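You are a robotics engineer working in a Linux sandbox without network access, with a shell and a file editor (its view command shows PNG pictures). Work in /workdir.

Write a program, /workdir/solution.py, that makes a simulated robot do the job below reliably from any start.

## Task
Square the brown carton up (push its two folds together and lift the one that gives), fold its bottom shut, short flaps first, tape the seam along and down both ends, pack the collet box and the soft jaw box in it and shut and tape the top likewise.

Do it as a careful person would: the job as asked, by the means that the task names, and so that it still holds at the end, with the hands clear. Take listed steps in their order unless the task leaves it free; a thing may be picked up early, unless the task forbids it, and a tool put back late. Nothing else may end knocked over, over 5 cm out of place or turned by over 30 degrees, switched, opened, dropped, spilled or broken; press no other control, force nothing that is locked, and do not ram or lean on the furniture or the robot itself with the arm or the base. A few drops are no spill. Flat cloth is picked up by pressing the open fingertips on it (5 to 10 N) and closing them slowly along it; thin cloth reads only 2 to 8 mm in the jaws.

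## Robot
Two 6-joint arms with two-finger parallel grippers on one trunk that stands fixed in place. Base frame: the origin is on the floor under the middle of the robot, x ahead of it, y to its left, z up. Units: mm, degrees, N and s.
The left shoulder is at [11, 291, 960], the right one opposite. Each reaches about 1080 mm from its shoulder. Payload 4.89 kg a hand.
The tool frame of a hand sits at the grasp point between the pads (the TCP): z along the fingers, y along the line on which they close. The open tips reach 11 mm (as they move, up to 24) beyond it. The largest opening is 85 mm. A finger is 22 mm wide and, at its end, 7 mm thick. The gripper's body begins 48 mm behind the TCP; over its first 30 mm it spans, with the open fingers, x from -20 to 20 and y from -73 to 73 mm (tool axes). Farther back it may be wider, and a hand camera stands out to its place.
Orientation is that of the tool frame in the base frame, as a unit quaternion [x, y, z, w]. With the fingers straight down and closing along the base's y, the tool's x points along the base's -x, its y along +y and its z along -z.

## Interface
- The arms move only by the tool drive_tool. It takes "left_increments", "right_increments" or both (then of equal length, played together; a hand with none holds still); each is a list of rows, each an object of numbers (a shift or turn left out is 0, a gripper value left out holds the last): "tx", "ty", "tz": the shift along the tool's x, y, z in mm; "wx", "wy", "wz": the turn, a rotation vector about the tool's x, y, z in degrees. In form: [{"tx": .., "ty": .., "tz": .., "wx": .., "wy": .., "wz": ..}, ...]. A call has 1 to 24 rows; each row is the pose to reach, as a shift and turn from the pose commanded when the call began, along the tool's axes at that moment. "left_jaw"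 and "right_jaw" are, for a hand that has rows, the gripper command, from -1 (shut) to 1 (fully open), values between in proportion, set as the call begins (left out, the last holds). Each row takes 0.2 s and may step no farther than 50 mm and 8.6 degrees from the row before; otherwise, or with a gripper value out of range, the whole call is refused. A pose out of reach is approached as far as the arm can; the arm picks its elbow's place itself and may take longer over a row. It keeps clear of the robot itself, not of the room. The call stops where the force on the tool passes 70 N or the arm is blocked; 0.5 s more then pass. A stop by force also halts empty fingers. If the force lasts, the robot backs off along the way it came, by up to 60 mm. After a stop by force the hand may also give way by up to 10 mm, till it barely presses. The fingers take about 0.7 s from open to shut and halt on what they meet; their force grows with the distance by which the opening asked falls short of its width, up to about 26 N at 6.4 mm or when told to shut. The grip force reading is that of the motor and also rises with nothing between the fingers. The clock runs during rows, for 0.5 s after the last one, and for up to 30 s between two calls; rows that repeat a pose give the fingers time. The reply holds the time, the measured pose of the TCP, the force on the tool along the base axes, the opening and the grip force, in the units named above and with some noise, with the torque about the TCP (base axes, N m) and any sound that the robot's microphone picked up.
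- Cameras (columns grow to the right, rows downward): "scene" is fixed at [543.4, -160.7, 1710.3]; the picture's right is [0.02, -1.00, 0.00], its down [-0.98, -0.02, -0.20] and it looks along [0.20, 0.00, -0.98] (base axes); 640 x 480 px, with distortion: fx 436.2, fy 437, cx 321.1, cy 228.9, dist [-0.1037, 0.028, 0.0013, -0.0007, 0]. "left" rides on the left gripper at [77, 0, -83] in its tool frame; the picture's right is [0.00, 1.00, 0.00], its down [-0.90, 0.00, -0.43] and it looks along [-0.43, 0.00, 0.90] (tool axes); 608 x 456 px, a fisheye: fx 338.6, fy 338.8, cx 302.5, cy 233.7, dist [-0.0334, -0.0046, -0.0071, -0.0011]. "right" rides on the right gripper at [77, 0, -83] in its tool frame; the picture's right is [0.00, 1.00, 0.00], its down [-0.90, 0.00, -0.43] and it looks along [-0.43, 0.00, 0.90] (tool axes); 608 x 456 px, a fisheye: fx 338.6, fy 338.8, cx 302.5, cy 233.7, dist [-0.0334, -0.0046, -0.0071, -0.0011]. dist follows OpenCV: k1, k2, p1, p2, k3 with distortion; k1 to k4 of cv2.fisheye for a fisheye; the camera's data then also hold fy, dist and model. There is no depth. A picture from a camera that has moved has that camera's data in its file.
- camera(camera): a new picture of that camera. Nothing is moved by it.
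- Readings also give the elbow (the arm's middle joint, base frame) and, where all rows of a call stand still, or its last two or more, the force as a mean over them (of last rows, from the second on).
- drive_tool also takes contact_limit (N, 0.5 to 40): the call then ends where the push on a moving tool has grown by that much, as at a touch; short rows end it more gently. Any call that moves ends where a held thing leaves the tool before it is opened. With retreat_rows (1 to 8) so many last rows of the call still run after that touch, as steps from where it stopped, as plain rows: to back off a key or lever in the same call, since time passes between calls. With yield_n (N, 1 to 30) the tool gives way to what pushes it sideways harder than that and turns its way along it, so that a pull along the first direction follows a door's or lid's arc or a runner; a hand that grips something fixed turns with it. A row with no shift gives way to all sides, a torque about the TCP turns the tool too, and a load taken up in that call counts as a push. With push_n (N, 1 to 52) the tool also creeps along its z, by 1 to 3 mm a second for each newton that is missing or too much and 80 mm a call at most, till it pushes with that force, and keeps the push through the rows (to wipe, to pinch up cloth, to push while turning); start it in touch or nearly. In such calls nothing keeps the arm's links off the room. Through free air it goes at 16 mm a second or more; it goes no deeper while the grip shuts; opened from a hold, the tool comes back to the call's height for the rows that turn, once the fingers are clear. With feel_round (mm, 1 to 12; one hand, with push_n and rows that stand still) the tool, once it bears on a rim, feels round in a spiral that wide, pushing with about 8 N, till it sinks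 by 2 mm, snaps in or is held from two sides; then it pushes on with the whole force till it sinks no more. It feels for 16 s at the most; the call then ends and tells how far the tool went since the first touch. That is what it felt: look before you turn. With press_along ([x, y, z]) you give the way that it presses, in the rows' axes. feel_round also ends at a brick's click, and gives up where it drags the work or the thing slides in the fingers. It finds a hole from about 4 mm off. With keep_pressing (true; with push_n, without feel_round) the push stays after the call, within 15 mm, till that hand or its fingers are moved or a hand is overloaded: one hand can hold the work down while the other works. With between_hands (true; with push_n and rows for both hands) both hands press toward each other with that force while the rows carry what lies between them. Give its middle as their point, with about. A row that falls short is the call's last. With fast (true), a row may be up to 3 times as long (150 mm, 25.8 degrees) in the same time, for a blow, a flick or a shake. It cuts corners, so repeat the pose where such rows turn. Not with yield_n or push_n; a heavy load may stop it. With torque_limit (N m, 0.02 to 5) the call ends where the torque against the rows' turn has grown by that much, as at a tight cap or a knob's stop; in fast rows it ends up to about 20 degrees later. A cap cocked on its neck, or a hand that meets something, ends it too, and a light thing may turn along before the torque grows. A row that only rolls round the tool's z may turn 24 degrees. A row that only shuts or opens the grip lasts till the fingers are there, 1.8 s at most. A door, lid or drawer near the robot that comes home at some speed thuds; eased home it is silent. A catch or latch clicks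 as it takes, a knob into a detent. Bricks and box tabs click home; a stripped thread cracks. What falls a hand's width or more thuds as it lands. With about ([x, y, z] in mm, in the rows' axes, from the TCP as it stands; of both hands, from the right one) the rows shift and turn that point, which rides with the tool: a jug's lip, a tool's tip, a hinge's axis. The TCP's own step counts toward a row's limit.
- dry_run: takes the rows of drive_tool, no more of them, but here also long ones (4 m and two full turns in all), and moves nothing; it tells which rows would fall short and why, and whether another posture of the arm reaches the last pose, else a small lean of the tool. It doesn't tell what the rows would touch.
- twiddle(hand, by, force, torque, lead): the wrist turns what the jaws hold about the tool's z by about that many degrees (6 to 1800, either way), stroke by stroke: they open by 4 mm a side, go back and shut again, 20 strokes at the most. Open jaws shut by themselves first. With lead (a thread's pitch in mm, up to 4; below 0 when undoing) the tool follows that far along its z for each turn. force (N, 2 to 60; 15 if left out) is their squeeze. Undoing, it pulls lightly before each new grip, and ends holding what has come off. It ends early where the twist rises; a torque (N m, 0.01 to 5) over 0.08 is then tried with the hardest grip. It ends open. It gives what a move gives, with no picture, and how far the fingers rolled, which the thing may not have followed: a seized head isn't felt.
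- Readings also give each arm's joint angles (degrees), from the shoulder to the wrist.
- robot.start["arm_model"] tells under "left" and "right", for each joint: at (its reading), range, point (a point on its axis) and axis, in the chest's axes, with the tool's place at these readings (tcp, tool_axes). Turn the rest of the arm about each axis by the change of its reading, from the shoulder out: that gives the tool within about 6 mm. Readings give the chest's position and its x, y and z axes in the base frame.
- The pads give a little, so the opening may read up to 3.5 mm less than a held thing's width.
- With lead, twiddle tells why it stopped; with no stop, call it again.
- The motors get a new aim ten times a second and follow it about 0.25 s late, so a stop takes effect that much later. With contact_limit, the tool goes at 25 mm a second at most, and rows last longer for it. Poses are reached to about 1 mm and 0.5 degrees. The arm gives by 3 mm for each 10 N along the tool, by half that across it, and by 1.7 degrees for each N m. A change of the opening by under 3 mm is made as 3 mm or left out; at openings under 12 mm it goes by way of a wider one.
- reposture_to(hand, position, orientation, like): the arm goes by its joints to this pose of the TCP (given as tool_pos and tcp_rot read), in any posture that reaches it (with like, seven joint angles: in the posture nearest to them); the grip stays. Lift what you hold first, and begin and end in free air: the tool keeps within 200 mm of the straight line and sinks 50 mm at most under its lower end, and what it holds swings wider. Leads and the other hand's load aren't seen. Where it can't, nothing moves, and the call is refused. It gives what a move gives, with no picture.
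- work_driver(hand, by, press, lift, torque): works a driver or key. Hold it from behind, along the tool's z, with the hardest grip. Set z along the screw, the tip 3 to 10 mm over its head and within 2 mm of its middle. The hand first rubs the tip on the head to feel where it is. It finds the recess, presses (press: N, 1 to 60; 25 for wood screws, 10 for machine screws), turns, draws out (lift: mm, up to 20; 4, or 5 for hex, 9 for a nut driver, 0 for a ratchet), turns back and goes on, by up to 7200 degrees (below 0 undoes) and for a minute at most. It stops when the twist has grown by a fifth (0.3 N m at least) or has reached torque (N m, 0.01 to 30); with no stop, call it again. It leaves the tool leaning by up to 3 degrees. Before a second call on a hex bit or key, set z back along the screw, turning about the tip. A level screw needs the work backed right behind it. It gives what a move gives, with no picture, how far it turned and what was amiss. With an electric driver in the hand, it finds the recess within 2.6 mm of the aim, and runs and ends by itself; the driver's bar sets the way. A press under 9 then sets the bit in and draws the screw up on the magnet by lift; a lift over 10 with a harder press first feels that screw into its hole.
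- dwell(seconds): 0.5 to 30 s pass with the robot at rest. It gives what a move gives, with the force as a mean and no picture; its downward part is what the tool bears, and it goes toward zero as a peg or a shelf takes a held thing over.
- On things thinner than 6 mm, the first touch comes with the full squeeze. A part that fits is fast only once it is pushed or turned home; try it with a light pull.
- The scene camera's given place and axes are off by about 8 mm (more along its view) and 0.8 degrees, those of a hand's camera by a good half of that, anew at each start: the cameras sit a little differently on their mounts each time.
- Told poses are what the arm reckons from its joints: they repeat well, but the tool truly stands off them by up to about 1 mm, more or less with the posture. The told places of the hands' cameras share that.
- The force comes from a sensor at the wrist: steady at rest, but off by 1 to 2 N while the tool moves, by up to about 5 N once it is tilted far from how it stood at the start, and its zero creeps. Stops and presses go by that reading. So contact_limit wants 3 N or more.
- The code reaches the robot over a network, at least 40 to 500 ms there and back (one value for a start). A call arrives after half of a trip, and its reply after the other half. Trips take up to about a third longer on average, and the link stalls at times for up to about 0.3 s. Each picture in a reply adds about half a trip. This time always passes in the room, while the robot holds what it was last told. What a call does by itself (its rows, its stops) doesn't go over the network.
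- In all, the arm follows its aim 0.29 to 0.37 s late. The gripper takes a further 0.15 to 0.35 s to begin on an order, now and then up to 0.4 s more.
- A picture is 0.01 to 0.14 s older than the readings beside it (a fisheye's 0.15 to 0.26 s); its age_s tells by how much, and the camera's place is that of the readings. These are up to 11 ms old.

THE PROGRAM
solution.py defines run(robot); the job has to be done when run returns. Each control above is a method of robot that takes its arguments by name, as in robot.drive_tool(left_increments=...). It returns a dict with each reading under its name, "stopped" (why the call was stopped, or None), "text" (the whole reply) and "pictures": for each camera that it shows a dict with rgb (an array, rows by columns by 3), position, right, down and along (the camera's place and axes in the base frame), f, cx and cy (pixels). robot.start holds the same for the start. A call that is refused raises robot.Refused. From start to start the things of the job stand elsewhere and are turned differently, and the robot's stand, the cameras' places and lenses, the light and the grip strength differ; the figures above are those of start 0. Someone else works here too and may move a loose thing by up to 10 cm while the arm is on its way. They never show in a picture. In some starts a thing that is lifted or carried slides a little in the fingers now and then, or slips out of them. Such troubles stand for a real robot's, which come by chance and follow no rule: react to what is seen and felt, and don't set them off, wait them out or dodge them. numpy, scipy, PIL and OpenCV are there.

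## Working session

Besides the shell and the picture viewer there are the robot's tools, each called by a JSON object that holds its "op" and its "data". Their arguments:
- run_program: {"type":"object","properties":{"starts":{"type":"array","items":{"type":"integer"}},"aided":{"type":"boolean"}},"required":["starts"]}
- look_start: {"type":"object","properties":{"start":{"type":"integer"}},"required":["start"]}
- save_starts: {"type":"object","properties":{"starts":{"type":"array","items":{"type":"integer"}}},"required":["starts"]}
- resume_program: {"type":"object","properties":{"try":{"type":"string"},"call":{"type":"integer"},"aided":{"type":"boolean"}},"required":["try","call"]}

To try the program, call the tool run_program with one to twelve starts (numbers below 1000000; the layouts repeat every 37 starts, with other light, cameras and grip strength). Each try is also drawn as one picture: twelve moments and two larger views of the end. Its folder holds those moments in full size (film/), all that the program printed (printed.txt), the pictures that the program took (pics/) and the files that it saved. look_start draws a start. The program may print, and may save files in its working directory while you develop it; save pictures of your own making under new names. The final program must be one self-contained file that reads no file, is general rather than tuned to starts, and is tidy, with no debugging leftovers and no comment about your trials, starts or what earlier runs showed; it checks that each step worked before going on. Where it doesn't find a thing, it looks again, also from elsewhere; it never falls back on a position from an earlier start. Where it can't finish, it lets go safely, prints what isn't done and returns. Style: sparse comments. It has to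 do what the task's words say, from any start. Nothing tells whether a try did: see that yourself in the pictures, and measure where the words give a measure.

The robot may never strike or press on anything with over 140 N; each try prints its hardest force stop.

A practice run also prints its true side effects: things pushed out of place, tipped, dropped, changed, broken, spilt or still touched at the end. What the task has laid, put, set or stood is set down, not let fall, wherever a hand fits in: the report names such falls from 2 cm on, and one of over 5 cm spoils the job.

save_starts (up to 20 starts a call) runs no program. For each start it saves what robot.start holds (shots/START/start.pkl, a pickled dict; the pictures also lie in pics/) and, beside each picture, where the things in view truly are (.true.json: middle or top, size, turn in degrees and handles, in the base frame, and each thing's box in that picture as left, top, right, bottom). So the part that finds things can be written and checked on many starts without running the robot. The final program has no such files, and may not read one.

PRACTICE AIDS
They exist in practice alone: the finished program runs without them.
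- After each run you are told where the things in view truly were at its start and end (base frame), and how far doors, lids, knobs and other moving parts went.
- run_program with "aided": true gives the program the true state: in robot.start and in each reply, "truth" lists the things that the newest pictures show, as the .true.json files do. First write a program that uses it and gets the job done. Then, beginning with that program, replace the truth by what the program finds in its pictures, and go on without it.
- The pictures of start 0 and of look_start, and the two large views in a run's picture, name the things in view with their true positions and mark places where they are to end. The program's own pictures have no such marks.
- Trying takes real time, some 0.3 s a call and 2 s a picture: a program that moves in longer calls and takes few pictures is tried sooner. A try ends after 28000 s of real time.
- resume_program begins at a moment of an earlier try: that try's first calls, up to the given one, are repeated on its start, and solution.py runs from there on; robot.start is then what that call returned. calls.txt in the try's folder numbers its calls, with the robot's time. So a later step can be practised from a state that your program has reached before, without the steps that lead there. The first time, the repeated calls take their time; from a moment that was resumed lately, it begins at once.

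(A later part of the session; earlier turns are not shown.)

```bash
cd /workdir; sed -n 620,1180p solution.py
```

```text
    seen = view.sample(view.mask(colour), grid) > .5
    if seen.sum() * 4 > .4 * size[1] * size[2]:
        return np.median(np.nonzero(seen)[1]) * 2 - LONG


def tape_shows(view, carton):
    """Whether the tape shows along this hand's half of the seam and down its end."""
    out, across = carton.ways[0] * SIDES[view.name], heading(carton.yaw + carton.corner)
    points = carton.centre + UP * ON_BOTTOM + np.array(
        [out * s for s in range(10, 91, 20)] + [out * (LONG + BOARD) - UP * s for s in (13, 30, 50)])
    saturation = view.sample(view.hsv[..., 1], points[:, None] + np.arange(-56, 57, 2)[:, None] * across)
    beside = np.median(np.hstack([saturation[:, :11], saturation[:, -11:]]), axis=1)
    return (np.median(saturation[:, 20:-20], axis=1) > beside + .1).all()


def find_box(view, name, floor=TABLE, ground='table'):
    """x, y, yaw and the size as it lies."""
    colour, size = BOXES[name]
    for x, y, yaw, _, _ in rectangles(view, colour, 25, 1500):
        fits = [(fit([view], lambda p: box_blocks(*p, s, floor), [x, y, yaw], [50, 50, 20], colour, ground, spacing=5.), s)
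                for s in (size, size[[0, 2, 1]])]
        (pose, agree, against), lying = max(fits, key=lambda f: f[0][1] * (1 - f[0][2]) * (1.15 if f[1] is size else 1))
        if agree > 28 and against < .2:
            return pose, lying


def gun_by_handle(eye, ends, rest):
    """x, y, yaw of a gun that rests so, with its handle's tail and root in line with the eye and these points."""
    heights = [located(lying_gun(0, 0, 0, rest), GRASP + [s, 0, 0])[2] for s in (-62, 62)]
    tail, root = (eye + (end - eye) * (height - eye[2]) / (end[2] - eye[2]) for end, height in zip(ends, heights))
    yaw = np.degrees(np.arctan2(root[1] - tail[1], root[0] - tail[0]))
    return [*((tail + root) / 2 - lying_gun(0, 0, yaw, rest)[1] @ GRASP)[:2], yaw]


def find_gun(view):
    """x, y, yaw, and what it rests on."""
    fits = []
    for x, y, way, length, width in rectangles(view, 'red', 35, 1500):
        for yaw, rest in product((way, way + 180), RESTS) if length > 1.5 * width else ():
            ends = [x, y, TABLE + 35] + np.outer([-.5, .5], heading(yaw)) * (length - width / 3)
            guess = gun_by_handle(view.frame()[0], ends, rest)
            pose, agree, against = fit([view], lambda p: gun_blocks(lying_gun(*p, rest)), guess, [50, 50, 20], 'warm')
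            if agree > 18 and against < .35:
                fits.append((agree * (1 - against), np.array([*pose[:2], wrap(pose[2])]), rest))
    return max(fits, key=lambda f: f[0])[1:] if fits else None


def find_table(view):
    """The outlines of the table top and of the leaflet that stands on it."""
    grid = overhead(0)
    _, saturation, value = cv2.split(view.sample(view.hsv, grid))
    blue = (view.sample(view.mask('table'), grid) > .5) & (np.abs(saturation - .43) < .11) & (np.abs(value - .67) < .15)
    top = patches(blue | (view.sample(view.mask('brown'), grid) > .5), grid, 3, 9)
    if top and cv2.contourArea(top[0]) > 1.5e5:
        seen = np.vstack(patches(blue & filled(top[0], grid), grid, 1, 9))
        white = patches((saturation < .2) & (value > .6) & filled(cv2.convexHull(seen), grid), grid, 5, 3)
        return squared_off(seen), cv2.convexHull(white[0]) if white else None


def squared_off(seen):
    """The table's rectangle, from the outline of the part in sight and its front edge."""
    def on_front_edge(R):
        depth = seen @ R[:, 1]
        return (depth < depth.min() + 2 * CELL).sum()
    R = max((level(WORK_YAW + skew)[:2, :2] for skew in range(-20, 21)), key=on_front_edge)
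    (left, front), (right, back) = (seen @ R).min(0), (seen @ R).max(0)
    back = min(back, front + TABLE_DEPTH)
    return np.float32(np.array([[left, front], [right, front], [right, back], [left, back]]) @ R.T)


def filled(outline_xy, grid):
    return cv2.fillPoly(np.zeros(grid.shape[:2], np.uint8), [np.int32((outline_xy - grid[0, 0, :2]) / CELL)], 1) > 0


def inside(outline_xy, point):
    """How far a point lies inside an outline; negative outside."""
    return cv2.pointPolygonTest(outline_xy, (float(point[0]), float(point[1])), True)


# ---------------------------------------------------------------- poses of the hands

WORK_YAW, TURN_YAW = -45., -72.         # how the carton lies for folding and taping, and for turning
BEST_SPOT = np.array([690., -40.])      # where both arms have most room
SET_TIME = 7.       # seconds for a bent crease to take its set
CARRY_SWING = -15.
HOLDS = ((0, LONG, 50), (0, LONG, 62), (-90, WIDE, 62))    # turn, half span, slope of the fingers
SPRING = .58        # the share of its bend that a crease keeps


def upright(point, yaw):
    return np.asarray(point, float), leaning(heading(yaw), 0)


HOME = {'left': upright([430, 480, 1050], 180), 'right': upright([430, -520, 1050], 180)}


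def above(hand, spot, yaw, height):
    """A reachable pose from which the hand's camera, standing toward `yaw`, looks at the spot."""
    spot = np.array([spot[0], spot[1], 0.])
    for back in range(0, 500, 20):
        pose = upright(toward(spot, SHOULDER * [1, SIDES[hand], 0], back) + heading(yaw) * 45 + UP * (TABLE + height), yaw)
        if slack(hand, pose) > 8:
            return pose


def pinch(centre, yaw, swung, gap, hold):
    """Fingertips on two opposite walls. The open right hand is swung about the line between them; the shut left one is a pivot."""
    poses, (skew, half, steep) = {}, hold
    for h, angle, tip in (('left', CARRY_SWING, TIP), ('right', swung, 19)):
        out, e = SIDES[h] * heading(yaw + skew), UP * cosd(angle) + heading(yaw + skew + 90) * sind(angle)
        poses[h] = placed(centre + out * (half + gap), axes(-out * cosd(steep) - e * sind(steep), out), [-11, 0, tip])
    return poses


def on_flap(hinge, out, fold, R, radius=52., gap=0., face=1):
    """Shut fingertips on the outer (face 1) or inner (-1) face of a flap folded inward by `fold`."""
    along, normal = UP * cosd(fold) - out * sind(fold), (out * cosd(fold) + UP * sind(fold)) * face
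    corner = 11 * abs(R[:, 0] @ normal) + 7 * abs(R[:, 1] @ normal)
    away = np.maximum(normal, [-1, -1, 0])
    return placed(hinge + along * radius + normal * (BOARD / 2 + corner) + away * gap, R, [0, 0, TIP])


def paths(steps):
    return {h: [step[h] for step in steps] for h in steps[0]}


def handle_grip(along, lean, depth=1.):
    """The hand's pose in the gun's frame."""
    return np.array([along, 18., depth]), turn([0, 1, 0], lean)


def trailing_grip(angle):
    """The hand's pose, in the frame of the gun as it will lie, while the gun stands on its nose at this angle to the vertical."""
    return shifted(handle_grip(-115., 50., -3.), [300 * (1 - sind(angle)), 0, -275 * cosd(angle)])


HANDLE, GRIP_ALONG, GRIP_LEAN = 22., -43., 25.
READY_ALONG, READY_HEIGHT, READY_ANGLE = 220., 100., 128.      # the upright gun beside the carton
TAPING_GRIP, END_GRIP = handle_grip(GRIP_ALONG, GRIP_LEAN), handle_grip(-128., 50., -3.)
WRONG_SIDE_GRIP = handle_grip(-115., 145., 0.)


def gun_near(pose, goal, distance, angle):
    return np.linalg.norm(pose[:2] - goal[:2]) < distance and abs(wrap(pose[2] - goal[2])) < angle


def gun_upright(roller, way, angle):
    """The gun with its roller at a point, travelling along `way`, the handle raised from it by `angle`."""
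    ahead, axle = -(way * cosd(angle) + UP * sind(angle)), np.cross(way, UP)
    return placed(roller, np.column_stack([ahead, np.cross(axle, ahead), axle]), ROLLER)


# ---------------------------------------------------------------- one pass of the tape gun

class Taping:
    """Gun poses are the roller's place along and above the middle of the seam, and the handle's angle."""

    def __init__(self, job):
        self.job, self.arms = job, job.arms
        self.a, self.v = job.carton.ways
        self.top = job.carton.centre + UP * ON_BOTTOM
        self.angle = READY_ANGLE
        self.hold = None    # the left hand's pose while it holds the carton down

    def gun(self, along, height, angle):
        return compose(gun_upright(self.top + self.a * along + UP * height, -self.a, angle), self.job.gun_grip)

    def roller(self):
        gun = compose(self.arms.pose('right'), inverse(self.job.gun_grip))
        return np.array([self.a, self.v, UP]) @ (located(gun, ROLLER) - self.top)

    def move(self, *points, step=8, **options):
        self.angle = points[-1][2]
        done = self.arms.move(right=[self.gun(*p) for p in points], step=step, twist=5, carrying=['right'], **options)
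        if not self.job.holds_gun():
            raise Trouble('the tape gun slipped out')
        if np.linalg.norm(self.arms.force('right')) > 22:
            raise Trouble('the tape gun is caught')
        return done

    def check_grip(self):
        if not self.job.see_grip():
            raise Trouble('the tape gun slid in the fingers')

    def bear_on_end(self, side, height, angle):
        """Feels for an end wall and presses the roller on it. Returns where it touches and where to keep it."""
        self.arms.tare('right')
        if self.move((side * 102, height, angle), contact_limit=4):
            raise Trouble('the roller did not meet the end of the carton')
        wall = self.roller()[0]
        for depth in (3.5, 4.7, 6):
            self.move((wall - side * depth, height, angle), left=self.hold, step=3)
            if side * self.arms.force('right') @ self.a > 4:
                break
        return wall, wall - side * depth

    def up_right_end(self):
        hold = placed(self.top - self.a * 65 - UP * 4, leaning(-self.a, 25), [11, 0, 18])
        self.arms.come_down(self.top[2] + 90, {'left': 62}, left=shifted(hold, UP * 55))
        self.arms.move(left=hold, step=6)
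        self.hold = hold
        self.check_grip()
        if not self.move((135, -46, 135), contact_limit=8):
            raise Trouble('the tape gun met something')
        self.check_grip()
        wall, x = self.bear_on_end(1, -46, 135)
        self.move((x, -12, 135))
        self.move((wall - 1.5, -5.5, 110), (wall - 1.5, 2, 90), (wall - 4.5, 6.5, 75), (wall - 10.5, 8, 68),
                  (82, 7, 66), (45, 7, 66))
        return wall - LONG - 15

    def along_seam(self, middle):
        """The left hand makes way and holds the carton at its far edge."""
        arms, a = self.arms, self.a
        hold = placed(self.top - a * 40 + self.v * 58 - UP * 5, leaning(self.v, 40), [11, 0, TIP])
        lifted = shifted(arms.aim['left'], UP * 30)
        off, over = shifted(lifted, UP * 20 - a * 30), shifted(hold, UP * 45 - a * 30)
        self.hold = None
        arms.move(left=[lifted, off] + swing('left', off, over) + [shifted(hold, UP * 30)], jaws={'left': 0})
        self.hold = hold
        self.check_grip()
        self.move((45, 7, 66), left=hold)
        self.move((0, 7, 62), (-50, 7, 55), (middle - 97, 7, 45))
        self.move((middle - 113, 9, 40), (middle - 125, 2, 32), (middle - 125, -7, 24))

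    def down_left_end(self):
        self.check_grip()
        wall, _ = self.bear_on_end(-1, -7, 24)
        self.move((wall - 7, -7, 24), (wall - 7, -22, 24))      # the roller would catch on the wall's upper edge
        wall, x = self.bear_on_end(-1, -22, 24)
        self.move((x, -49, 31))
        self.arms.heard = ''
        for angle, gap in ((56, .5), (60, -1), (63, -2)):       # tips the blade onto the wall
            if 'snap' not in self.arms.heard:
                self.move((wall - gap, -45, 44), (wall - gap, -45, angle))

    def way_back(self):
        """Off the wall, over the carton and down beside it."""
        x, _, height = self.roller()
        ready = READY_ALONG, TABLE + READY_HEIGHT - self.top[2], READY_ANGLE
        if x > 130:
            return [ready]
        x += 30 * np.sign(x) * (height < 0)
        over = [(0, 45, 75)] if x < 0 else []
        return [(x, height, self.angle), (x, 45, np.clip(self.angle, 50, READY_ANGLE)), *over, (170, 45, 115), ready]

    def leave(self):
        """The carton is held down till the gun is away, since uncut tape would drag it."""
        if self.arms.width('right') > 8:
            way = [self.gun(*point) for point in self.way_back()]
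            self.arms.move(left=self.hold, right=way, step=45, twist=8, carrying=['right'])
        self.arms.settle('left')
        self.arms.lift('left', 35, step=10)

    def run(self):
        try:
            self.along_seam(self.up_right_end())
            self.down_left_end()
        finally:
            self.leave()


# ---------------------------------------------------------------- the job

class Job:
    def __init__(self, robot):
        self.arms = Arms(robot)
        self.mounts = {camera: np.zeros(6) for camera in ('scene',) + HANDS}
        self.carton = self.table = self.leaflet = self.spot = None
        self.boxes, self.packed, self.seated, self.box_grip = {}, {}, set(), None
        self.gun = self.gun_home = self.gun_grip = None

    # ------------------------------------------------------------ looking

    def view(self, camera):
        return View(camera, self.arms.picture(camera), self.mounts)

    def passing(self):
        """A height at which the empty hands pass over the carton."""
        return max(self.carton.top + 45 if self.carton else 0, TABLE + 210)

    def view_from(self, hand, pose):
        self.arms.travel(self.passing(), jaws={hand: 85}, **{hand: pose})
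        self.arms.wait()
        return self.view(hand)

    def go_home(self, *hands):
        away = [h for h in hands if np.linalg.norm(self.arms.aim[h][0] - HOME[h][0]) > 10]
        if away:
            self.arms.travel(self.passing(), jaws={h: 85 for h in away}, **{h: HOME[h] for h in away})

    def search(self, finder, what, hands=HANDS):
        """Looks from above, then with the hands from several places."""
        self.go_home(*hands)
        found = finder(self.view('scene'))
        for hand in hands:
            spots = ((950, -400), (900, -150), (700, -250)) if hand == 'right' else ((600, 250), (550, 0), (750, 50))
            for spot in spots:
                if found is None:
                    self.go_home(*(h for h in hands if h != hand))
                    found = finder(self.view_from(hand, above(hand, spot, 200, 330)))
        if found is None:
            raise Trouble(f'the {what} is not in sight')
        return found

    def calibrate(self):
        """Finds the cameras' true mounts from turned and shifted views of the flat carton."""
        self.mounts.update({camera: np.zeros(6) for camera in self.mounts})
        guess = self.search(find_flat, 'carton')
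        a, views = heading(WORK_YAW)[:2], []
        for hand, stands in (('left', ((135, 0), (225, -110), (225, 60), (315, 0))),
                             ('right', ((225, 110), (225, -60), (135, 0), (45, 0)))):
            views += [self.view_from(hand, above(hand, guess.xy + a * shift, yaw, 190)) for yaw, shift in stands]
            self.go_home(hand)
        views.append(self.view('scene'))
        pose, agree, against = fit(views, flat_carton, [*guess.xy, guess.yaw], [50, 50, 20], 'brown', cameras=tuple(self.mounts))
        if agree < 300 or against > .06:
            raise Trouble('the views of the carton disagree')
        self.carton = Carton(pose[:2], pose[2])
        return views[-1]

    def survey(self):
        scene = self.calibrate()
        self.table, self.leaflet = find_table(scene) or self.search(find_table, 'table')
        for name in BOXES:
            self.boxes[name] = find_box(scene, name) or self.search(lambda view: find_box(view, name), name)
        self.gun, _ = find_gun(scene) or self.search(find_gun, 'tape gun')
        self.spot = self.work_spot()

    def from_leaflet(self, point):
        return 1e3 if self.leaflet is None else -inside(self.leaflet, point)

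    def from_carton(self, point):
        carton = self.carton
        if carton.corner < 8:
            return 1e3
        return max(np.abs((point - carton.centre) @ level(carton.yaw)) - [LONG + 10, WIDE + 30, carton.top - carton.centre[2]])

    def clearance(self, point):
        """How far a point is from the leaflet and from the opened carton."""
        return min(self.from_leaflet(point), self.from_carton(point))

    def room(self, pose):
        return min(self.clearance(point) for point in pose[0] + HAND_OUTLINE @ pose[1].T)

    def work_spot(self):
        a, v = level(WORK_YAW)[:2, :2].T
        gun = np.array([located(lying_gun(*self.gun), [x, y, 0])[:2]
                        for x, y in ((-150, 8), (-80, 8), (0, -50), (38, -64), (76, -50), (141, 40))])

        def cost(p):
            beside = (gun - p)[np.abs((gun - p) @ v) < 140] @ a
            lacks = (135 - inside(self.table, p), 245 - self.from_leaflet(p), 300 - beside.min(initial=1e3),
                     from_shoulder(p + a * 150) - 800)
            return np.linalg.norm(p - BEST_SPOT) + np.maximum(lacks, 0) @ [12, 6, 6, 3]
        return min((BEST_SPOT + a * i + v * j for i in range(-160, 61, 10) for j in range(-200, 101, 5)), key=cost)

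    def end_views(self, hands, over):
        poses = {}
        for h in hands:
            out = SIDES[h] * self.carton.ways[0]
            options = [(np.array([*self.carton.xy, over]) + out * (175 - 5 * k), leaning(out, 12 - k)) for k in range(13)]
            overhead_view = above(h, self.carton.xy, self.carton.yaw - 90, over + 40 - TABLE)
            poses[h] = next((pose for pose in options if slack(h, pose) > 6), overhead_view)
        self.arms.travel(over, jaws={h: 85 for h in hands}, **poses)
        self.arms.wait()
        return [self.view(h) for h in hands]

    def see_carton(self, hands=HANDS, others=()):
        """Fits the opened carton, as it should be or as one of the `others`, to views of its ends."""
        def best(fits):
            return max(fits, key=lambda f: f[1] * (1 - 1.5 * f[2]) * (1.15 if f is fits[0] else 1))

        guesses = [self.carton, *others]
        for attempt in range(4):
            views = self.end_views(hands, max(g.top for g in guesses) + 45)
            carton, agree, against = best([g.fitted(views) for g in guesses])
            if agree < 30 * len(views) or against > .2:
                near = best([self.carton._replace(xy=self.carton.xy + [i, j], yaw=self.carton.yaw + spin).fitted(views, 20.)
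                             for i, j, spin in product(range(-90, 91, 45), range(-90, 91, 45), (0, -30, 30))])[0]
                carton, agree, against = best([g._replace(xy=near.xy, yaw=near.yaw).fitted(views) for g in guesses]
                                              + [(carton, agree, against)])
            if agree >= 30 * len(views) and against <= .35:
                moved, self.carton = np.linalg.norm(carton.xy - self.carton.xy), carton
                if moved < 60:
                    return views
            elif attempt:
                self.carton = self.carton._replace(xy=self.search(find_opened, 'carton', hands))
            guesses = [g._replace(xy=self.carton.xy, yaw=self.carton.yaw) for g in guesses]
        raise Trouble('the carton is not as it should be')

    # ------------------------------------------------------------ sliding things

    def stroke(self, hand, path, height, opening):
        """Poses that take the fingertips along a path of x, y and turn, as far as the arm reaches."""
        path = np.array(path, float)
        path = np.vstack([np.linspace(p, q, int(np.abs((q - p) / [15, 15, 4]).max()) + 2) for p, q in zip(path, path[1:])])
        tip = np.interp(opening, (0, 60, 85), (TIP, 18.5, 11))

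        def possible(pose):
            return slack(hand, pose) > 8 and (pose[0] + HAND_OUTLINE @ pose[1].T)[:, 2].min() > TABLE + 25

        def reached(side, lean):
            poses = (placed([x, y, height], leaning(heading(side + spin), lean), [11 * np.sign(lean), 0, tip]) for x, y, spin in path)
            return list(takewhile(possible, poses)), lean

        def room(pose):
            return min(self.room(pose), *(self.from_carton(joint) - 60 for joint in solve(hand, pose)[2]))

        def merit(option):
            poses, lean = option
            return 25 * len(poses) - abs(lean) + min(min(slack(hand, p), 30) + 5 * min(room(p), 20) for p in poses[::3])

        options = [reached(side, lean) for side in range(0, 360, 15) for lean in (0, 20, -20, 35, -35, 50, -50, 60)]
        if not any(poses for poses, _ in options):
            raise Trouble('a thing lies out of reach')
        return max((option for option in options if option[0]), key=merit)[0]

    def drag(self, hand, path, height, opening, press=5):
        """Presses the fingertips on a thing and slides it. False if it was not there."""
        arms, poses = self.arms, self.stroke(hand, path, height, opening)
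        arms.travel(self.passing(), jaws={hand: opening}, **{hand: shifted(poses[0], UP * 25)})
        touched = not arms.move(step=4, contact_limit=press, **{hand: shifted(poses[0], -UP * 1.6 * press)})
        level_off = arms.aim[hand][0][2] - poses[0][0][2]
        on_it = touched and level_off < 8
        if on_it:
            arms.move(**{hand: [shifted(pose, UP * (level_off - .8 * press)) for pose in poses]})
        arms.lift(hand, 35)
        return on_it

    # ------------------------------------------------------------ the boxes

    def loose_boxes(self):
        return [name for name in BOXES if name not in self.packed]

    def note_boxes(self, view):
        found = {name: find_box(view, name) for name in self.loose_boxes()}
        self.boxes.update({name: box for name, box in found.items() if box})
        return found

    def see_box(self, name):
        for attempt in range(3):
            found = self.note_boxes(self.view_from('left', above('left', self.boxes[name][0], 225 - 45 * attempt, 170)))[name]
            if found:
                return
            self.boxes[name] = self.search(lambda view: find_box(view, name), name)
        raise Trouble(f'the {name} is not seen from near')

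    def free_box(self, name):
        """Slides a box away from what keeps the fingers from it."""
        pose, size = self.boxes[name]
        others = [self.boxes[other][0][:2] for other in self.loose_boxes() if other != name]

        def space(p):
            return min(self.clearance(np.array([*p, TABLE])) - 40, inside(self.table, p) - 30,
                       *(np.linalg.norm(p - other) - 70 for other in others))
        goal = max((pose[:2] + 50 * heading(way)[:2] for way in range(0, 360, 20)), key=space)
        self.drag('left', [(*pose[:2], 0), (*goal, 0)], TABLE + size[2], 20)

    def take_box(self, name):
        """Lifts a box by its middle, a little off the table. Returns the hand's pose where it took it."""
        arms, blocked_at = self.arms, None
        for _ in range(6):
            self.see_box(name)
            (x, y, yaw), size = self.boxes[name]
            if blocked_at and np.hypot(x - blocked_at[0], y - blocked_at[1]) < 8:
                self.free_box(name)
                blocked_at = None
                continue
            grips = [upright(np.array([x, y, TABLE + size[2] - 3]) - heading(way) * 8, way) for way in (yaw, yaw + 180)]
            grip = max(grips, key=lambda g: min(slack('left', g), 25) + min(self.room(g), 50))
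            arms.travel(self.passing(), jaws={'left': size[1] + 16}, left=backed(grip, 150 if self.room(grip) < 20 else 40))
            if arms.move(left=grip, step=10, contact_limit=6):
                arms.grip(5, left=0)
                self.box_grip = grip
                arms.move(left=backed(grip, 48), step=15)
                if abs(arms.width('left') - size[1] + 1.5) < 5:
                    return grip
                self.set_down(grip, 85)
            else:
                blocked_at = x, y
            arms.move(left=backed(arms.aim['left'], 70))
        raise Trouble(f'the {name} could not be taken')

    def set_down(self, pose, opening):
        """Lowers what the left hand holds till it bears, and lets go."""
        self.arms.move(left=shifted(pose, -UP * 8), step=4, contact_limit=4)
        self.arms.grip(4, left=opening)
        self.box_grip = None

    def put_back(self):
        """Returns a box that is still in the hand to where it was taken."""
        grip, self.box_grip = self.box_grip, None
        if grip is None:
            return
        self.arms.wait(1.)
        if 25 < self.arms.width('left') < 60:
            if self.arms.travel(self.passing() + 40, left=backed(grip, 25), carrying=['left']):
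                self.set_down(grip, 85)

    def aside(self, point):
        """How far a box at this point would stay clear of the carton's and the hands' room."""
        a, v = level(WORK_YAW)[:2, :2].T
        d = point - self.spot
        start, goal = self.carton.xy, self.spot + a * WIDE
        swept = min(np.linalg.norm(point - start - (goal - start) * s) for s in np.linspace(0, 1, 8))
        return min(np.linalg.norm(d) - 260, max(min(-385 - d @ a, -1), abs(d @ v) - 135), swept - 265)

    def parking_spot(self, name):
        a, v = level(WORK_YAW)[:2, :2].T
        other = next(pose[:2] for n, (pose, _) in self.boxes.items() if n != name)

        def cost(p):
            lacks = (70 - inside(self.table, p), 70 - inside(self.table, p + v * 100), 115 - self.from_leaflet(p),
                     125 - np.linalg.norm(p - other), 15 - self.aside(p), 10 - slack('left', upright([*p, TABLE + 40], 180)))
            return np.linalg.norm(p - self.boxes[name][0][:2]) + np.maximum(lacks, 0) @ [40, 10, 20, 20, 15, 40]
        return min((self.spot + a * i + v * j for i in range(-520, -150, 15) for j in range(-150, 400, 15)), key=cost)

    def park_box(self, name):
        """Sets a box aside, carrying it low and round the leaflet."""
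        arms, v = self.arms, heading(WORK_YAW + 90)
        spot = self.parking_spot(name)
        for _ in range(4):
            grip = self.take_box(name)
            size = self.boxes[name][1]
            down = upright([*(spot + v[:2] * 8), grip[0][2]], WORK_YAW - 90)
            front = 1e4 if self.leaflet is None else (self.leaflet[:, 0] @ v[:2]).min() - 140
            via = [shifted(pose, v * min(front - pose[0] @ v, 0) + UP * 48) for pose in (grip, down)]
            if arms.move(left=via[:1] + swing('left', *via) + [backed(down, 48), backed(down, 12)],
                         step=35, twist=8, carrying=['left']):
                self.set_down(down, size[1] + 16)
            self.boxes[name] = np.array([*arms.aim['left'][0][:2], WORK_YAW - 90]), size
            arms.move(left=backed(arms.aim['left'], 70))
            self.see_box(name)
            if self.aside(self.boxes[name][0][:2]) > min(self.aside(spot) - 15, 0):
                return
        raise Trouble(f'the {name} stays in the way')

    def make_room(self):
        if self.gun_home is not None:
            self.bring_gun()
        self.go_home(*HANDS)
        self.note_boxes(self.view('scene'))
        for name in sorted(self.loose_boxes(), key=lambda n: -self.aside(self.boxes[n][0][:2])):
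            if self.aside(self.boxes[name][0][:2]) < 0:
                self.park_box(name)

    # ------------------------------------------------------------ squaring

    def see_flat(self):
        for attempt in range(3):
            found = find_flat(self.view_from('right', above('right', self.carton.xy, 225 - 45 * attempt, 230)))
            self.carton = found or self.search(find_flat, 'carton')
            if found:
                return
        raise Trouble('the flat carton is not seen from near')

    def slide_flat(self):
        """Slides the flat carton to the work spot, turning it where it has room. It lags behind the fingers' turn."""
        self.go_home('left')
        goal = self.spot + heading(WORK_YAW)[:2] * WIDE
```

```bash
cd /workdir; sed -n 1180,1720p solution.py
```

```text
        goal = self.spot + heading(WORK_YAW)[:2] * WIDE
        for _ in range(8):
            self.see_flat()
            start, spin = self.carton.xy, wrap(WORK_YAW - self.carton.yaw)
            if np.linalg.norm(start - goal) < 15 and abs(spin) < 5:
                return
            path = [(*(start + (goal - start) * s), 1.3 * spin * t) for s, t in ((0, 0), (.7, .2), (1, .6), (1, 1))]
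            if self.drag('right', path, TABLE + 2 * BOARD, 85):
                self.carton = Carton(goal, WORK_YAW)
        raise Trouble('the flat carton does not come to the work spot')

    def lift_fold(self):
        """Pushes the two folds together and lifts the right one past the square, since it springs back."""
        arms, corner, a = self.arms, self.carton.corner, self.carton.ways[0]
        foot = np.array([*self.carton.xy, TABLE]) - a * WIDE * cosd(corner)

        def left(s, h=3., lean=0.):
            return placed(foot + a * s + UP * (h + 22 * sind(lean)), leaning(-a, lean), [-11, 0, TIP])

        def right(s, h):
            return placed(foot + a * s + UP * h, leaning(a, 0), [-11, 0, TIP])

        def at(angle, squeeze=0.):
            radius = np.interp(angle, (45, 73), (140, 126))
            return {'left': left(squeeze - LONG, 3, np.interp(angle, (30, 40, 70), (0, 10, 50))),
                    'right': right(99 + radius * cosd(angle) - squeeze, max(radius * sind(angle) - 8 * max(cosd(angle), 0), 2))}

        def squeeze():
            return min(SIDES[h] * arms.force(h) @ a for h in HANDS)

        first = corner if corner > 8 else 0
        beside = at(first, -12)
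        arms.come_down(TABLE + 60 + 2 * WIDE * sind(corner), {h: 0 for h in HANDS}, **beside)
        if not first:
            arms.move(step=5, **paths([at(0, -4), at(0, 19), at(0, 19)]))
            gives = squeeze() > 10
            if gives:
                rise = [at(*step) for step in ((6, 19), (9, 16), (13, 11), (20, 5), (30, 2), (40, 0))]
                arms.move(step=7, **paths(rise))
                gives = squeeze() < 22
                if not gives:
                    arms.move(step=7, **paths([at(angle) for angle in (30, 20, 10)]))
            if not gives:
                arms.move(step=8, **beside)
                return False
        arms.move(step=7, **paths([at(angle) for angle in (*range(20, 121, 10), 125) if angle > (first or 40)]))
        arms.wait(SET_TIME)
        arms.move(right=[at(angle)['right'] for angle in (110, 95, 85)], step=12)
        arms.move(left=[left(-115, 3, 50), left(-200, 90, 50)], right=[right(140, 130), right(160, 190)], step=12)
        self.carton = self.carton._replace(xy=foot[:2], corner=87.)
        return True

    def square(self):
        for _ in range(5):
            if self.carton.corner < 8:
                self.slide_flat()
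            if self.lift_fold():
                xy, a = self.carton.xy, self.carton.ways[0][:2]
                self.see_carton(others=[self.carton._replace(xy=xy + a * WIDE * cosd(c), corner=c) for c in (2, 25, 45, 65)])
                if abs(self.carton.corner - 90) < 7:
                    return
        raise Trouble('the carton does not stay square')

    # ------------------------------------------------------------ turning

    def hold_for(self, carton):
        """The first way to pinch the carton that both arms reach; its long sides are open while it lies."""
        for hold in HOLDS if carton.turns % 2 else HOLDS[:2]:
            if all(slack(h, pose) > 4 for h, pose in pinch(carton.centre, carton.yaw, CARRY_SWING, 40, hold).items()):
                return hold
        raise Trouble('the carton is out of reach')

    def handle(self, yaw, turning):
        """Takes the carton between the hands, turns its near side up if asked, and sets it on the work spot."""
        arms, start = self.arms, self.carton
        hold = HOLDS[0] if turning else self.hold_for(start)
        goal = (start.turned() if turning else start)._replace(xy=self.spot, yaw=WORK_YAW + 15 if hold[0] else yaw)
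        first, last = (-55., 35.) if turning else (CARRY_SWING, CARRY_SWING)
        between = heading(start.yaw + hold[0])

        def at_start(gap):
            return pinch(start.centre, start.yaw, first, gap, hold)

        def at_goal(rise, gap, swung=last):
            return pinch(goal.centre + UP * rise, goal.yaw, swung, gap, hold)

        arms.come_down(self.passing() if hold[0] else start.centre[2] + 60, {'left': 0, 'right': 60}, **at_start(45))
        arms.move(step=8, **paths([at_start(gap) for gap in (8, 3, -2, -2)]))
        if min(SIDES[h] * arms.force(h) @ between for h in HANDS) < 5:
            arms.move(step=8, **at_start(45))
            raise Trouble('the hands do not bear on the carton')
        height = TABLE + 155 if turning else start.centre[2] + 12
        steps = [pinch(np.array([*(start.xy + (goal.xy - start.xy) * s), height]), start.yaw + (goal.yaw - start.yaw) * s,
                       first + (last - first) * s, -2, hold) for s in np.linspace(0, 1, 16 if turning else 6)]
        if arms.move(step=14, twist=6, carrying=HANDS, **paths(steps + [at_goal(8, -2)])):
            arms.move(step=4, **at_goal(-1, -2))
            arms.move(step=8, **paths([at_goal(0, gap) for gap in (6, 30)]))
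            arms.move(**at_goal(50, 40, CARRY_SWING))
        else:
            between = unit((arms.aim['right'][0] - arms.aim['left'][0]) * [1, 1, 0])
            arms.move(**{h: shifted(arms.aim[h], SIDES[h] * between * 35) for h in HANDS})
        self.carton = goal
        self.see_carton(others=[start, start._replace(xy=goal.xy, yaw=goal.yaw)])

    def lies_at(self, yaw, distance, angle):
        return np.linalg.norm(self.carton.xy - self.spot) < distance and abs(self.carton.yaw - yaw) < angle

    def turn_to(self, turns):
        for _ in range(12):
            yaw = TURN_YAW if self.carton.turns < turns else WORK_YAW
            placed_well = self.lies_at(yaw, 25, 6)
            if placed_well and self.carton.turns == turns:
                return
            self.handle(yaw, placed_well)
        raise Trouble('the carton does not stand as it should')

    def in_place(self):
        return self.lies_at(WORK_YAW, 45, 15)

    def check_carton(self, others=()):
        """Looks at the carton and, if it stands and has been moved, brings it back to the work spot."""
        views = self.see_carton(others=others)
        if self.carton.turns % 2 and not self.in_place():
            self.make_room()
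            self.see_carton()
            self.turn_to(self.carton.turns)
            views = self.see_carton()
        return views

    def stand_up(self):
        self.turn_to(1)

    def turn_over(self):
        self.bring_gun()        # a fallen gun would be in the right hand's way
        self.see_carton()
        self.turn_to(3)

    # ------------------------------------------------------------ the flaps

    def at_short_flaps(self, fold, gap=0.):
        a, lean = self.carton.ways[0], np.interp(fold, (110, 165), (25, 10))
        return {h: on_flap(self.carton.centre + s * a * (LONG + BOARD / 2) + UP * (HIGH - 3.5), s * a, fold,
                           leaning(s * a, lean), gap=gap) for h, s in SIDES.items()}

    def at_long_flaps(self, fold, gap=0., radius=52., face=1):
        """The right hand at the near flap, the left at the far one."""
        a, v = self.carton.ways
        return {h: on_flap(self.carton.centre - s * v * (WIDE + BOARD / 2) + UP * (HIGH + .5), -s * v, fold,
                           leaning(s * a, 30), radius, gap, face) for h, s in SIDES.items()}

    def bend_flaps(self, at, folds, lead=0, **options):
        """Bends two flaps through the folds, the left hand's ahead by `lead`, and lets the creases take a set."""
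        arms = self.arms

        def both(fold, gap=0.):
            return {**at(fold, gap), 'left': at(min(fold + lead, max(folds)), gap)['left']}

        steps = [both(fold) for fold in folds]
        arms.come_down(self.carton.centre[2] + ON_FLAPS + 45, {h: 0 for h in HANDS}, **both(folds[0], 22))
        bent = arms.move(step=8, **paths(steps), **options)
        if bent:
            arms.wait(SET_TIME)
        reached = int(np.argmin([np.linalg.norm(step['right'][0] - arms.aim['right'][0]) for step in steps]))
        back = [fold for fold in folds[:reached][::-2] if abs(fold) >= .4 * abs(folds[reached])] or folds[:1]
        arms.move(step=15, **paths([at(fold) for fold in back] + [at(back[-1], 25)]))
        return bent

    def expect(self, near=None, short=None, far=None):
        """Looks at the carton, whose flaps should now rest at these folds."""
        before = self.carton
        folds = (near, short, far, short)
        self.carton = before._replace(upper=tuple(old if new is None else new for old, new in zip(before.upper, folds)))
        return self.check_carton([before])

    def tuck(self):
        """The right hand holds both short flaps down while the left creases the far flap over them."""
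        arms, centre, (a, v) = self.arms, self.carton.centre, self.carton.ways
        hold = upright(centre - v * 35 + UP * (HIGH + 7), self.carton.yaw - 90)
        corner = centre + v * (WIDE + BOARD / 2) - a * (LONG - 11) + UP * HIGH

        def on_corner(fold):
            way = UP * cosd(fold) - v * sind(fold)
            return corner + way * 60, axes(a * cosd(40) - way * sind(40), -a * sind(40) - way * cosd(40))

        first = self.carton.upper[2]
        arms.come_down(centre[2] + ON_FLAPS + 45, {'left': 50, 'right': 85},
                       left=backed(on_corner(first), 50), right=backed(hold, 50))
        arms.move(left=on_corner(first), right=hold, step=8)
        arms.grip(4, left=0)
        pinched = abs(arms.width('left') - BOARD) < 2
        if pinched:
            arms.move(left=[on_corner(fold) for fold in np.linspace(first, 63, 14)], step=10)
        arms.move(right=backed(hold, 110))
        if pinched:
            arms.wait(SET_TIME)
            arms.move(left=[on_corner(fold) for fold in (55, 45, 35)], step=10)
        arms.grip(left=30)
        arms.move(left=backed(arms.aim['left'], 55), step=15)
        self.expect(short=85, far=33)

    def shut(self, short_fold, utmost):
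        """Short flaps that cannot be bent far enough to stay flat are tucked under the far flap."""
        jammed = False
        for _ in range(4):
            near, right, far, left = self.carton.upper
            if min(near, far) > 42:
                return
            if min(right, left) < 55 or jammed and max(near, far) < 20:
                fold = utmost if jammed else short_fold
                self.bend_flaps(self.at_short_flaps, range(0, fold + 1, fold // 15))
                self.expect(short=SPRING * fold)
                if min(self.carton.upper[1::2]) < 55:
                    continue
            if SPRING * utmost < 85 and self.carton.upper[2] < 20:
                self.tuck()
            near, _, far, _ = self.carton.upper
            lead = far - near if far - near > 15 else 0
            first = int(min(near, far - lead) // 10 * 10)
            jammed = not self.bend_flaps(self.at_long_flaps, range(first, 91, 10), lead, contact_limit=16)
            if jammed:
                self.check_carton()
            else:
                self.expect(52, 89, 52)
        if min(self.carton.upper) < 42:
            raise Trouble('the flaps do not fold')

    def fold_bottom(self):
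        self.shut(150, 165)

    def fold_top(self):
        self.shut(120, 120)     # farther would meet the boxes

    # ------------------------------------------------------------ packing

    def splay(self):
        """Bends the long flaps outward to make room for the hand."""
        for _ in range(3):
            if max(self.carton.upper[::2]) < -15:
                return
            self.bend_flaps(lambda fold, gap=0.: self.at_long_flaps(fold, gap, 58., -1), range(0, -51, -10))
            self.expect(near=-25, far=-25)
        raise Trouble('the long flaps do not stay open')

    def at_box_inside(self, xy, yaw, size, rise):
        """The left hand at a box over the carton's floor, tilted a little to keep the knuckles off the end."""
        a, v = self.carton.ways
        tilt = np.clip((self.carton.xy - xy) @ a[:2] / 3, -18, 18)
        middle = [*xy, self.carton.centre[2] - FLOOR + size[2] / 2 + rise]
        return placed(middle, turn(v, tilt) @ leaning(heading(yaw), 0), [8, 0, size[2] / 2 - 3])

    def lower_into_place(self, name):
        """Sets the box in the hand down crosswise in the freer half of the carton."""
        arms, (a, v), size = self.arms, self.carton.ways, self.boxes[name][1]
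        side = -1 if sum(along for other, along in self.packed.items() if other != name) >= 0 else 1
        down = self.at_box_inside(self.carton.xy + (a * side * 35 + v * 6)[:2], self.carton.yaw - 90, size, 5)
        over = shifted(down, UP * (FLOOR + ON_FLAPS + 15))
        if arms.travel(over[0][2], left=over, carrying=['left']):
            if arms.move(left=shifted(down, UP * 10), step=8, contact_limit=8, carrying=['left']):
                self.set_down(down, size[1] + 14)
                self.seated.add(name)
        self.put_back()
        arms.move(left=raised('left', arms.aim['left'], over[0][2]), step=20)

    def retake_box(self, name, view):
        """Grips a box that fell into the carton, if it lies so that the fingers fit beside it."""
        arms, across = self.arms, self.carton.yaw - 90
        found = find_box(view, name, self.carton.centre[2] - FLOOR, 'card')
        if not found or abs(wrap(found[0][2] - across, 180)) > 30:
            return False
        pose, size = self.boxes[name] = found
        grip = self.at_box_inside(pose[:2], across + wrap(pose[2] - across, 180), size, 3)
        arms.travel(self.passing(), jaws={'left': size[1] + 18}, left=raised('left', grip, self.passing()))
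        if arms.move(left=grip, step=8, contact_limit=6):
            arms.grip(5, left=0)
            self.box_grip = grip
            if abs(arms.width('left') - size[1]) < 8:
                return True
            self.set_down(grip, size[1] + 18)
        arms.move(left=raised('left', arms.aim['left'], self.passing()), step=20)
        return False

    def see_inside(self):
        self.go_home('right')
        view = self.view_from('left', above('left', self.carton.xy, self.carton.yaw - 90, 260))
        places = {name: box_inside(view, name, self.carton) for name in BOXES}
        self.packed = {name: along for name, along in places.items() if along is not None}
        return view

    def pack(self):
        self.splay()
        for _ in range(8):
            view = self.see_inside()
            name = next((name for name in BOXES if name not in self.seated or name not in self.packed), None)
            if name is None:
                return
            if name not in self.packed:
                self.take_box(name)
            elif not self.retake_box(name, view):
                print(f'The {name} fell into the carton and could not be set down again.')
                self.seated.add(name)
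                continue
            self.lower_into_place(name)
            self.check_carton()
        raise Trouble('a box is not in the carton')

    # ------------------------------------------------------------ the tape gun

    def see_gun(self):
        for attempt in range(8):
            found = find_gun(self.view_from('right', above('right', self.gun, 200 + 25 * (attempt % 3), 260 + 35 * (attempt % 3))))
            self.gun, rest = found or self.search(find_gun, 'tape gun')
            if found and rest == 'side':
                return
            if found and rest == 'wrong side':
                self.flip_gun()
            elif found:
                self.tip_gun(rest)
        raise Trouble('the tape gun is not seen lying on its side')

    def tip_gun(self, rest):
        """Tips a gun that stands on edge onto its side; a level push would only slide it."""
        arms, pose = self.arms, lying_gun(*self.gun, rest)
        start, end = (located(pose, [*HUB[:2], z]) for z in (-50, 40))
        poses = self.stroke('right', [(*start[:2], 0), (*end[:2], 0)], start[2] + 27, 0)
        arms.travel(self.passing(), jaws={'right': 0}, right=shifted(poses[0], UP * 60))
        if arms.move(right=poses[0], step=8, contact_limit=6):
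            arms.move(right=shifted(poses[-1], UP * 40), step=10, contact_limit=15)
        arms.lift('right', 50)

    def flip_gun(self):
        """Lifts a gun on its wrong side by the tail till it hangs, rolls the wrist, and trails it down again."""
        arms, goal = self.arms, self.within_reach(trailing_grip(20), 12, [50, 50, 30])
        grip = compose(lying_gun(*self.gun, 'wrong side'), WRONG_SIDE_GRIP)
        down = [compose(lying_gun(*goal), trailing_grip(angle)) for angle in range(20, 91, 10)]
        hanging = raised('right', shifted(grip, heading(self.gun[2]) * 100), down[0][0][2] + 15)
        way = [hanging] + swing('right', hanging, down[0])
        reached = min(slack('right', pose) for pose in [grip] + way) > 4
        if not (reached and self.room(grip) > 20 and gun_near(self.gun, goal, 150, 60)):
            self.drag_gun(goal, 'wrong side')
        elif self.grip_handle(grip):
            if arms.move(right=way, step=20, carrying=['right']):
                arms.move(right=down, step=8, contact_limit=15, carrying=['right'])
            self.leave_handle()
            self.gun = goal

    def holds_gun(self):
        return abs(self.arms.width('right') - HANDLE) < 6

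    def note_gun_home(self):
        if self.gun_home is None:
            self.gun_home = self.gun

    def grip_handle(self, grip):
        arms = self.arms
        arms.travel(TABLE + 130, jaws={'right': 70}, right=shifted(grip, UP * 50))
        if arms.move(right=grip, step=10, contact_limit=6):
            arms.grip(5, right=0)
            if self.holds_gun():
                self.note_gun_home()
                return True
        self.leave_handle()
        return False

    def leave_handle(self):
        self.gun_grip = None
        self.arms.grip(right=70)
        self.arms.move(right=raised('right', backed(self.arms.aim['right'], 25), self.arms.aim['right'][0][2] + 70))

    def drag_gun(self, goal, rest='side'):
        """Slides and turns it with the fingertips on its roll, or on the plate behind the roll."""
        face, opening = (HUB, 76) if rest == 'side' else (PLATE, 40)
        start, end = (located(lying_gun(*pose, rest), face) for pose in (self.gun, goal))
        if from_shoulder(start) > 1040:
            return self.pull_gun(rest)
        end = toward(SHOULDER[:2], end[:2], 960)
        path = [(*start[:2], 0), (*toward(end, start[:2], 100), 0), (*end, wrap(goal[2] - self.gun[2]))]
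        if self.drag('right', path, start[2], opening, 9):
            self.note_gun_home()
            self.gun = goal

    def pull_gun(self, rest):
        """Draws a far gun nearer by its hub, or else by the next best part in reach. It tilts under a press elsewhere."""
        pose = lying_gun(*self.gun, rest)
        hub = located(pose, HUB * [1, 1, 0])
        tops = [toward(hub, SHOULDER * [1, 1, 0] + UP * hub[2], off) + UP * 24 for off in (0, 12, 24, 36)]
        tops += [located(pose, GRASP + [s, 0, 0]) + UP * 15 for s in (40, 0, -45)] + [located(pose, ROLLER) + UP * 24]
        start = min(tops, key=lambda top: max(from_shoulder(top), 1076))
        if self.drag('right', [(*start[:2], 0), (*toward(start[:2], SHOULDER[:2], 100), 0)], start[2], 0, 11):
            self.note_gun_home()

    def slide_gun(self, goal):
        """By the end of its handle, which reaches farthest; a gun that lies askew is first dragged back."""
        (place, R), end = (compose(lying_gun(*pose), END_GRIP) for pose in (self.gun, goal))
        grips = [grip for grip in ((place, level(-skew) @ R) for skew in range(0, 41, 4))
                 if slack('right', grip) > 8 and joint_travel('right', grip, end) < 100]
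        if not grips or not gun_near(self.gun, goal, 200, 50):
            self.drag_gun(goal)
        elif self.grip_handle(grips[0]):
            self.arms.move(right=end, step=12, twist=3, carrying=['right'])
            self.leave_handle()
            self.gun = goal

    def within_reach(self, grip, spare, spread):
        """The pose of the gun, near its home, where the hand reaches this grip."""
        home = self.gun if self.gun_home is None else self.gun_home

        def cost(change):
            pose = home + change
            lacks = spare - slack('right', compose(lying_gun(*pose), grip)), 70 - inside(self.table, pose)
            return np.linalg.norm(change / spread) + np.maximum(lacks, 0).sum()
        return home + min((np.array([x, y, spin], float) for x in range(-200, 1, 10) for y in (-30, 0, 30)
                           for spin in range(-40, 1, 4)), key=cost)

    def gun_path(self, lying):
        """From just off the table to beside the carton, and there upright."""
        a = heading(WORK_YAW)
        lifted = shifted(lying, UP * 60)
        ready = compose(gun_upright(np.array([*self.spot, TABLE + READY_HEIGHT]) + a * READY_ALONG, -a, READY_ANGLE), TAPING_GRIP)
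        beside = np.array([*ready[0][:2], lifted[0][2]]), lifted[1]
        way = [lifted, beside] + swing('right', beside, ready)
        return way if min(slack('right', pose) for pose in way) > 5 else [lifted] + swing('right', lifted, ready)

    def see_grip(self):
        """Measures how the gun sits in the hand, from its red hub."""
        view, hand = self.view('right'), self.arms.pose('right')

        def hub(p):
            return blocks(disc(compose(hand, inverse(handle_grip(*p[:3]))), HUB + [0, p[3], 0], HUB_RADIUS, .1))
        p, agree, _ = max((fit([view], hub, [GRIP_ALONG, GRIP_LEAN + droop, 1, 2], [10, 10, .7, 4], 'red', None, spacing=8.)
                           for droop in (2, 12)), key=lambda f: f[1])
        if agree > 12:
            self.gun_grip = handle_grip(*p[:3])
        return agree > 12 and abs(p[0] - GRIP_ALONG) < 20 and abs(p[1] - GRIP_LEAN) < 16

    def bring_gun(self):
        """Sees to it that the gun lies near its home, with its handle in reach. Returns the grip for taping."""
        for _ in range(8):
            self.see_gun()
            grip = compose(lying_gun(*self.gun), TAPING_GRIP)
            goal = self.within_reach(TAPING_GRIP, 25, [50, 50, 30])
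            if slack('right', grip) >= 10 and gun_near(self.gun, goal, 120, 35):
                return grip
            self.slide_gun(goal)
        raise Trouble('the tape gun does not come within reach')

    def take_gun(self):
        for _ in range(6):
            grip = self.bring_gun()
            if self.grip_handle(grip):
                self.gun_grip = TAPING_GRIP
                if self.arms.move(right=self.gun_path(grip), step=35, twist=8, carrying=['right']):
                    self.arms.wait()
                    if self.see_grip():
                        return
                self.lay_gun_down()
        raise Trouble('the tape gun could not be taken')

    def lay_gun_down(self):
        arms = self.arms
        lying = compose(lying_gun(*self.gun), self.gun_grip)
        path = self.gun_path(lying)[::-1] + [shifted(lying, UP * 40)]
        if arms.width('right') > 8 and arms.move(right=path, step=35, twist=8, carrying=['right']):
            arms.move(right=shifted(lying, -UP * 3), step=5, contact_limit=12)
        self.leave_handle()

    def tape(self):
        for _ in range(3):
            self.take_gun()
            try:
                self.see_carton(('left',))
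                if self.in_place():
                    Taping(self).run()
            finally:
                self.lay_gun_down()
                views = self.expect(90, 90, 90)
            if all(tape_shows(view, self.carton) for view in views):
                self.carton = self.carton._replace(upper=(90, 90, 90, 90))
                return
        raise Trouble('the tape does not cover the seam and both ends')

    def return_gun(self):
        goal = self.within_reach(END_GRIP, 8, [30, 30, 24])
        for _ in range(6):
            self.see_gun()
            if gun_near(self.gun, goal, 15, 5):
                return
            self.slide_gun(goal)
        raise Trouble('the tape gun is not back in its place')

    # ------------------------------------------------------------ the whole

    def withdraw(self):
        """Sets down what the hands hold and takes them out of the way."""
        arms = self.arms
        arms.settle(*HANDS)
        self.put_back()
        if self.gun_grip is not None:
            self.lay_gun_down()
        arms.grip(**{h: arms.width(h) + 12 for h in HANDS})
        for h in HANDS:
            with suppress(Trouble):
                arms.move(**{h: backed(arms.aim[h], 30)}, step=10)
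        self.go_home(*HANDS)

    def attempt(self, step):
        """Tries a step several times. Returns what stood in the way, or None once it is done."""
        failure = None
        for _ in range(5):
            try:
                if failure and self.carton and self.carton.corner > 8:
                    self.make_room()
                    self.check_carton()
                return step()
            except (Trouble, self.arms.robot.Refused) as trouble:
                failure = str(trouble)
            with suppress(Trouble, self.arms.robot.Refused):
                self.withdraw()
        return failure

    def finish(self):
        self.return_gun()
        self.go_home(*HANDS)


def run(robot):
    job = Job(robot)
    steps = [('find the things', job.survey), ('make room', job.make_room), ('square the carton', job.square),
             ('stand it bottom up', job.stand_up), ('fold the bottom', job.fold_bottom), ('tape the bottom', job.tape),
             ('turn it over', job.turn_over), ('pack the boxes', job.pack), ('fold the top', job.fold_top),
             ('tape the top', job.tape), ('put the tape gun back', job.finish)]
    for i, (_, step) in enumerate(steps):
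        failure = job.attempt(step)
        if failure:
            if job.gun_home is not None and step != job.finish:
                job.attempt(job.finish)
            print(f'Stopped, since {failure}. Not done: ' + ', '.join(name for name, _ in steps[i:]) + '.')
            return
    print('The carton is packed and taped.')
```

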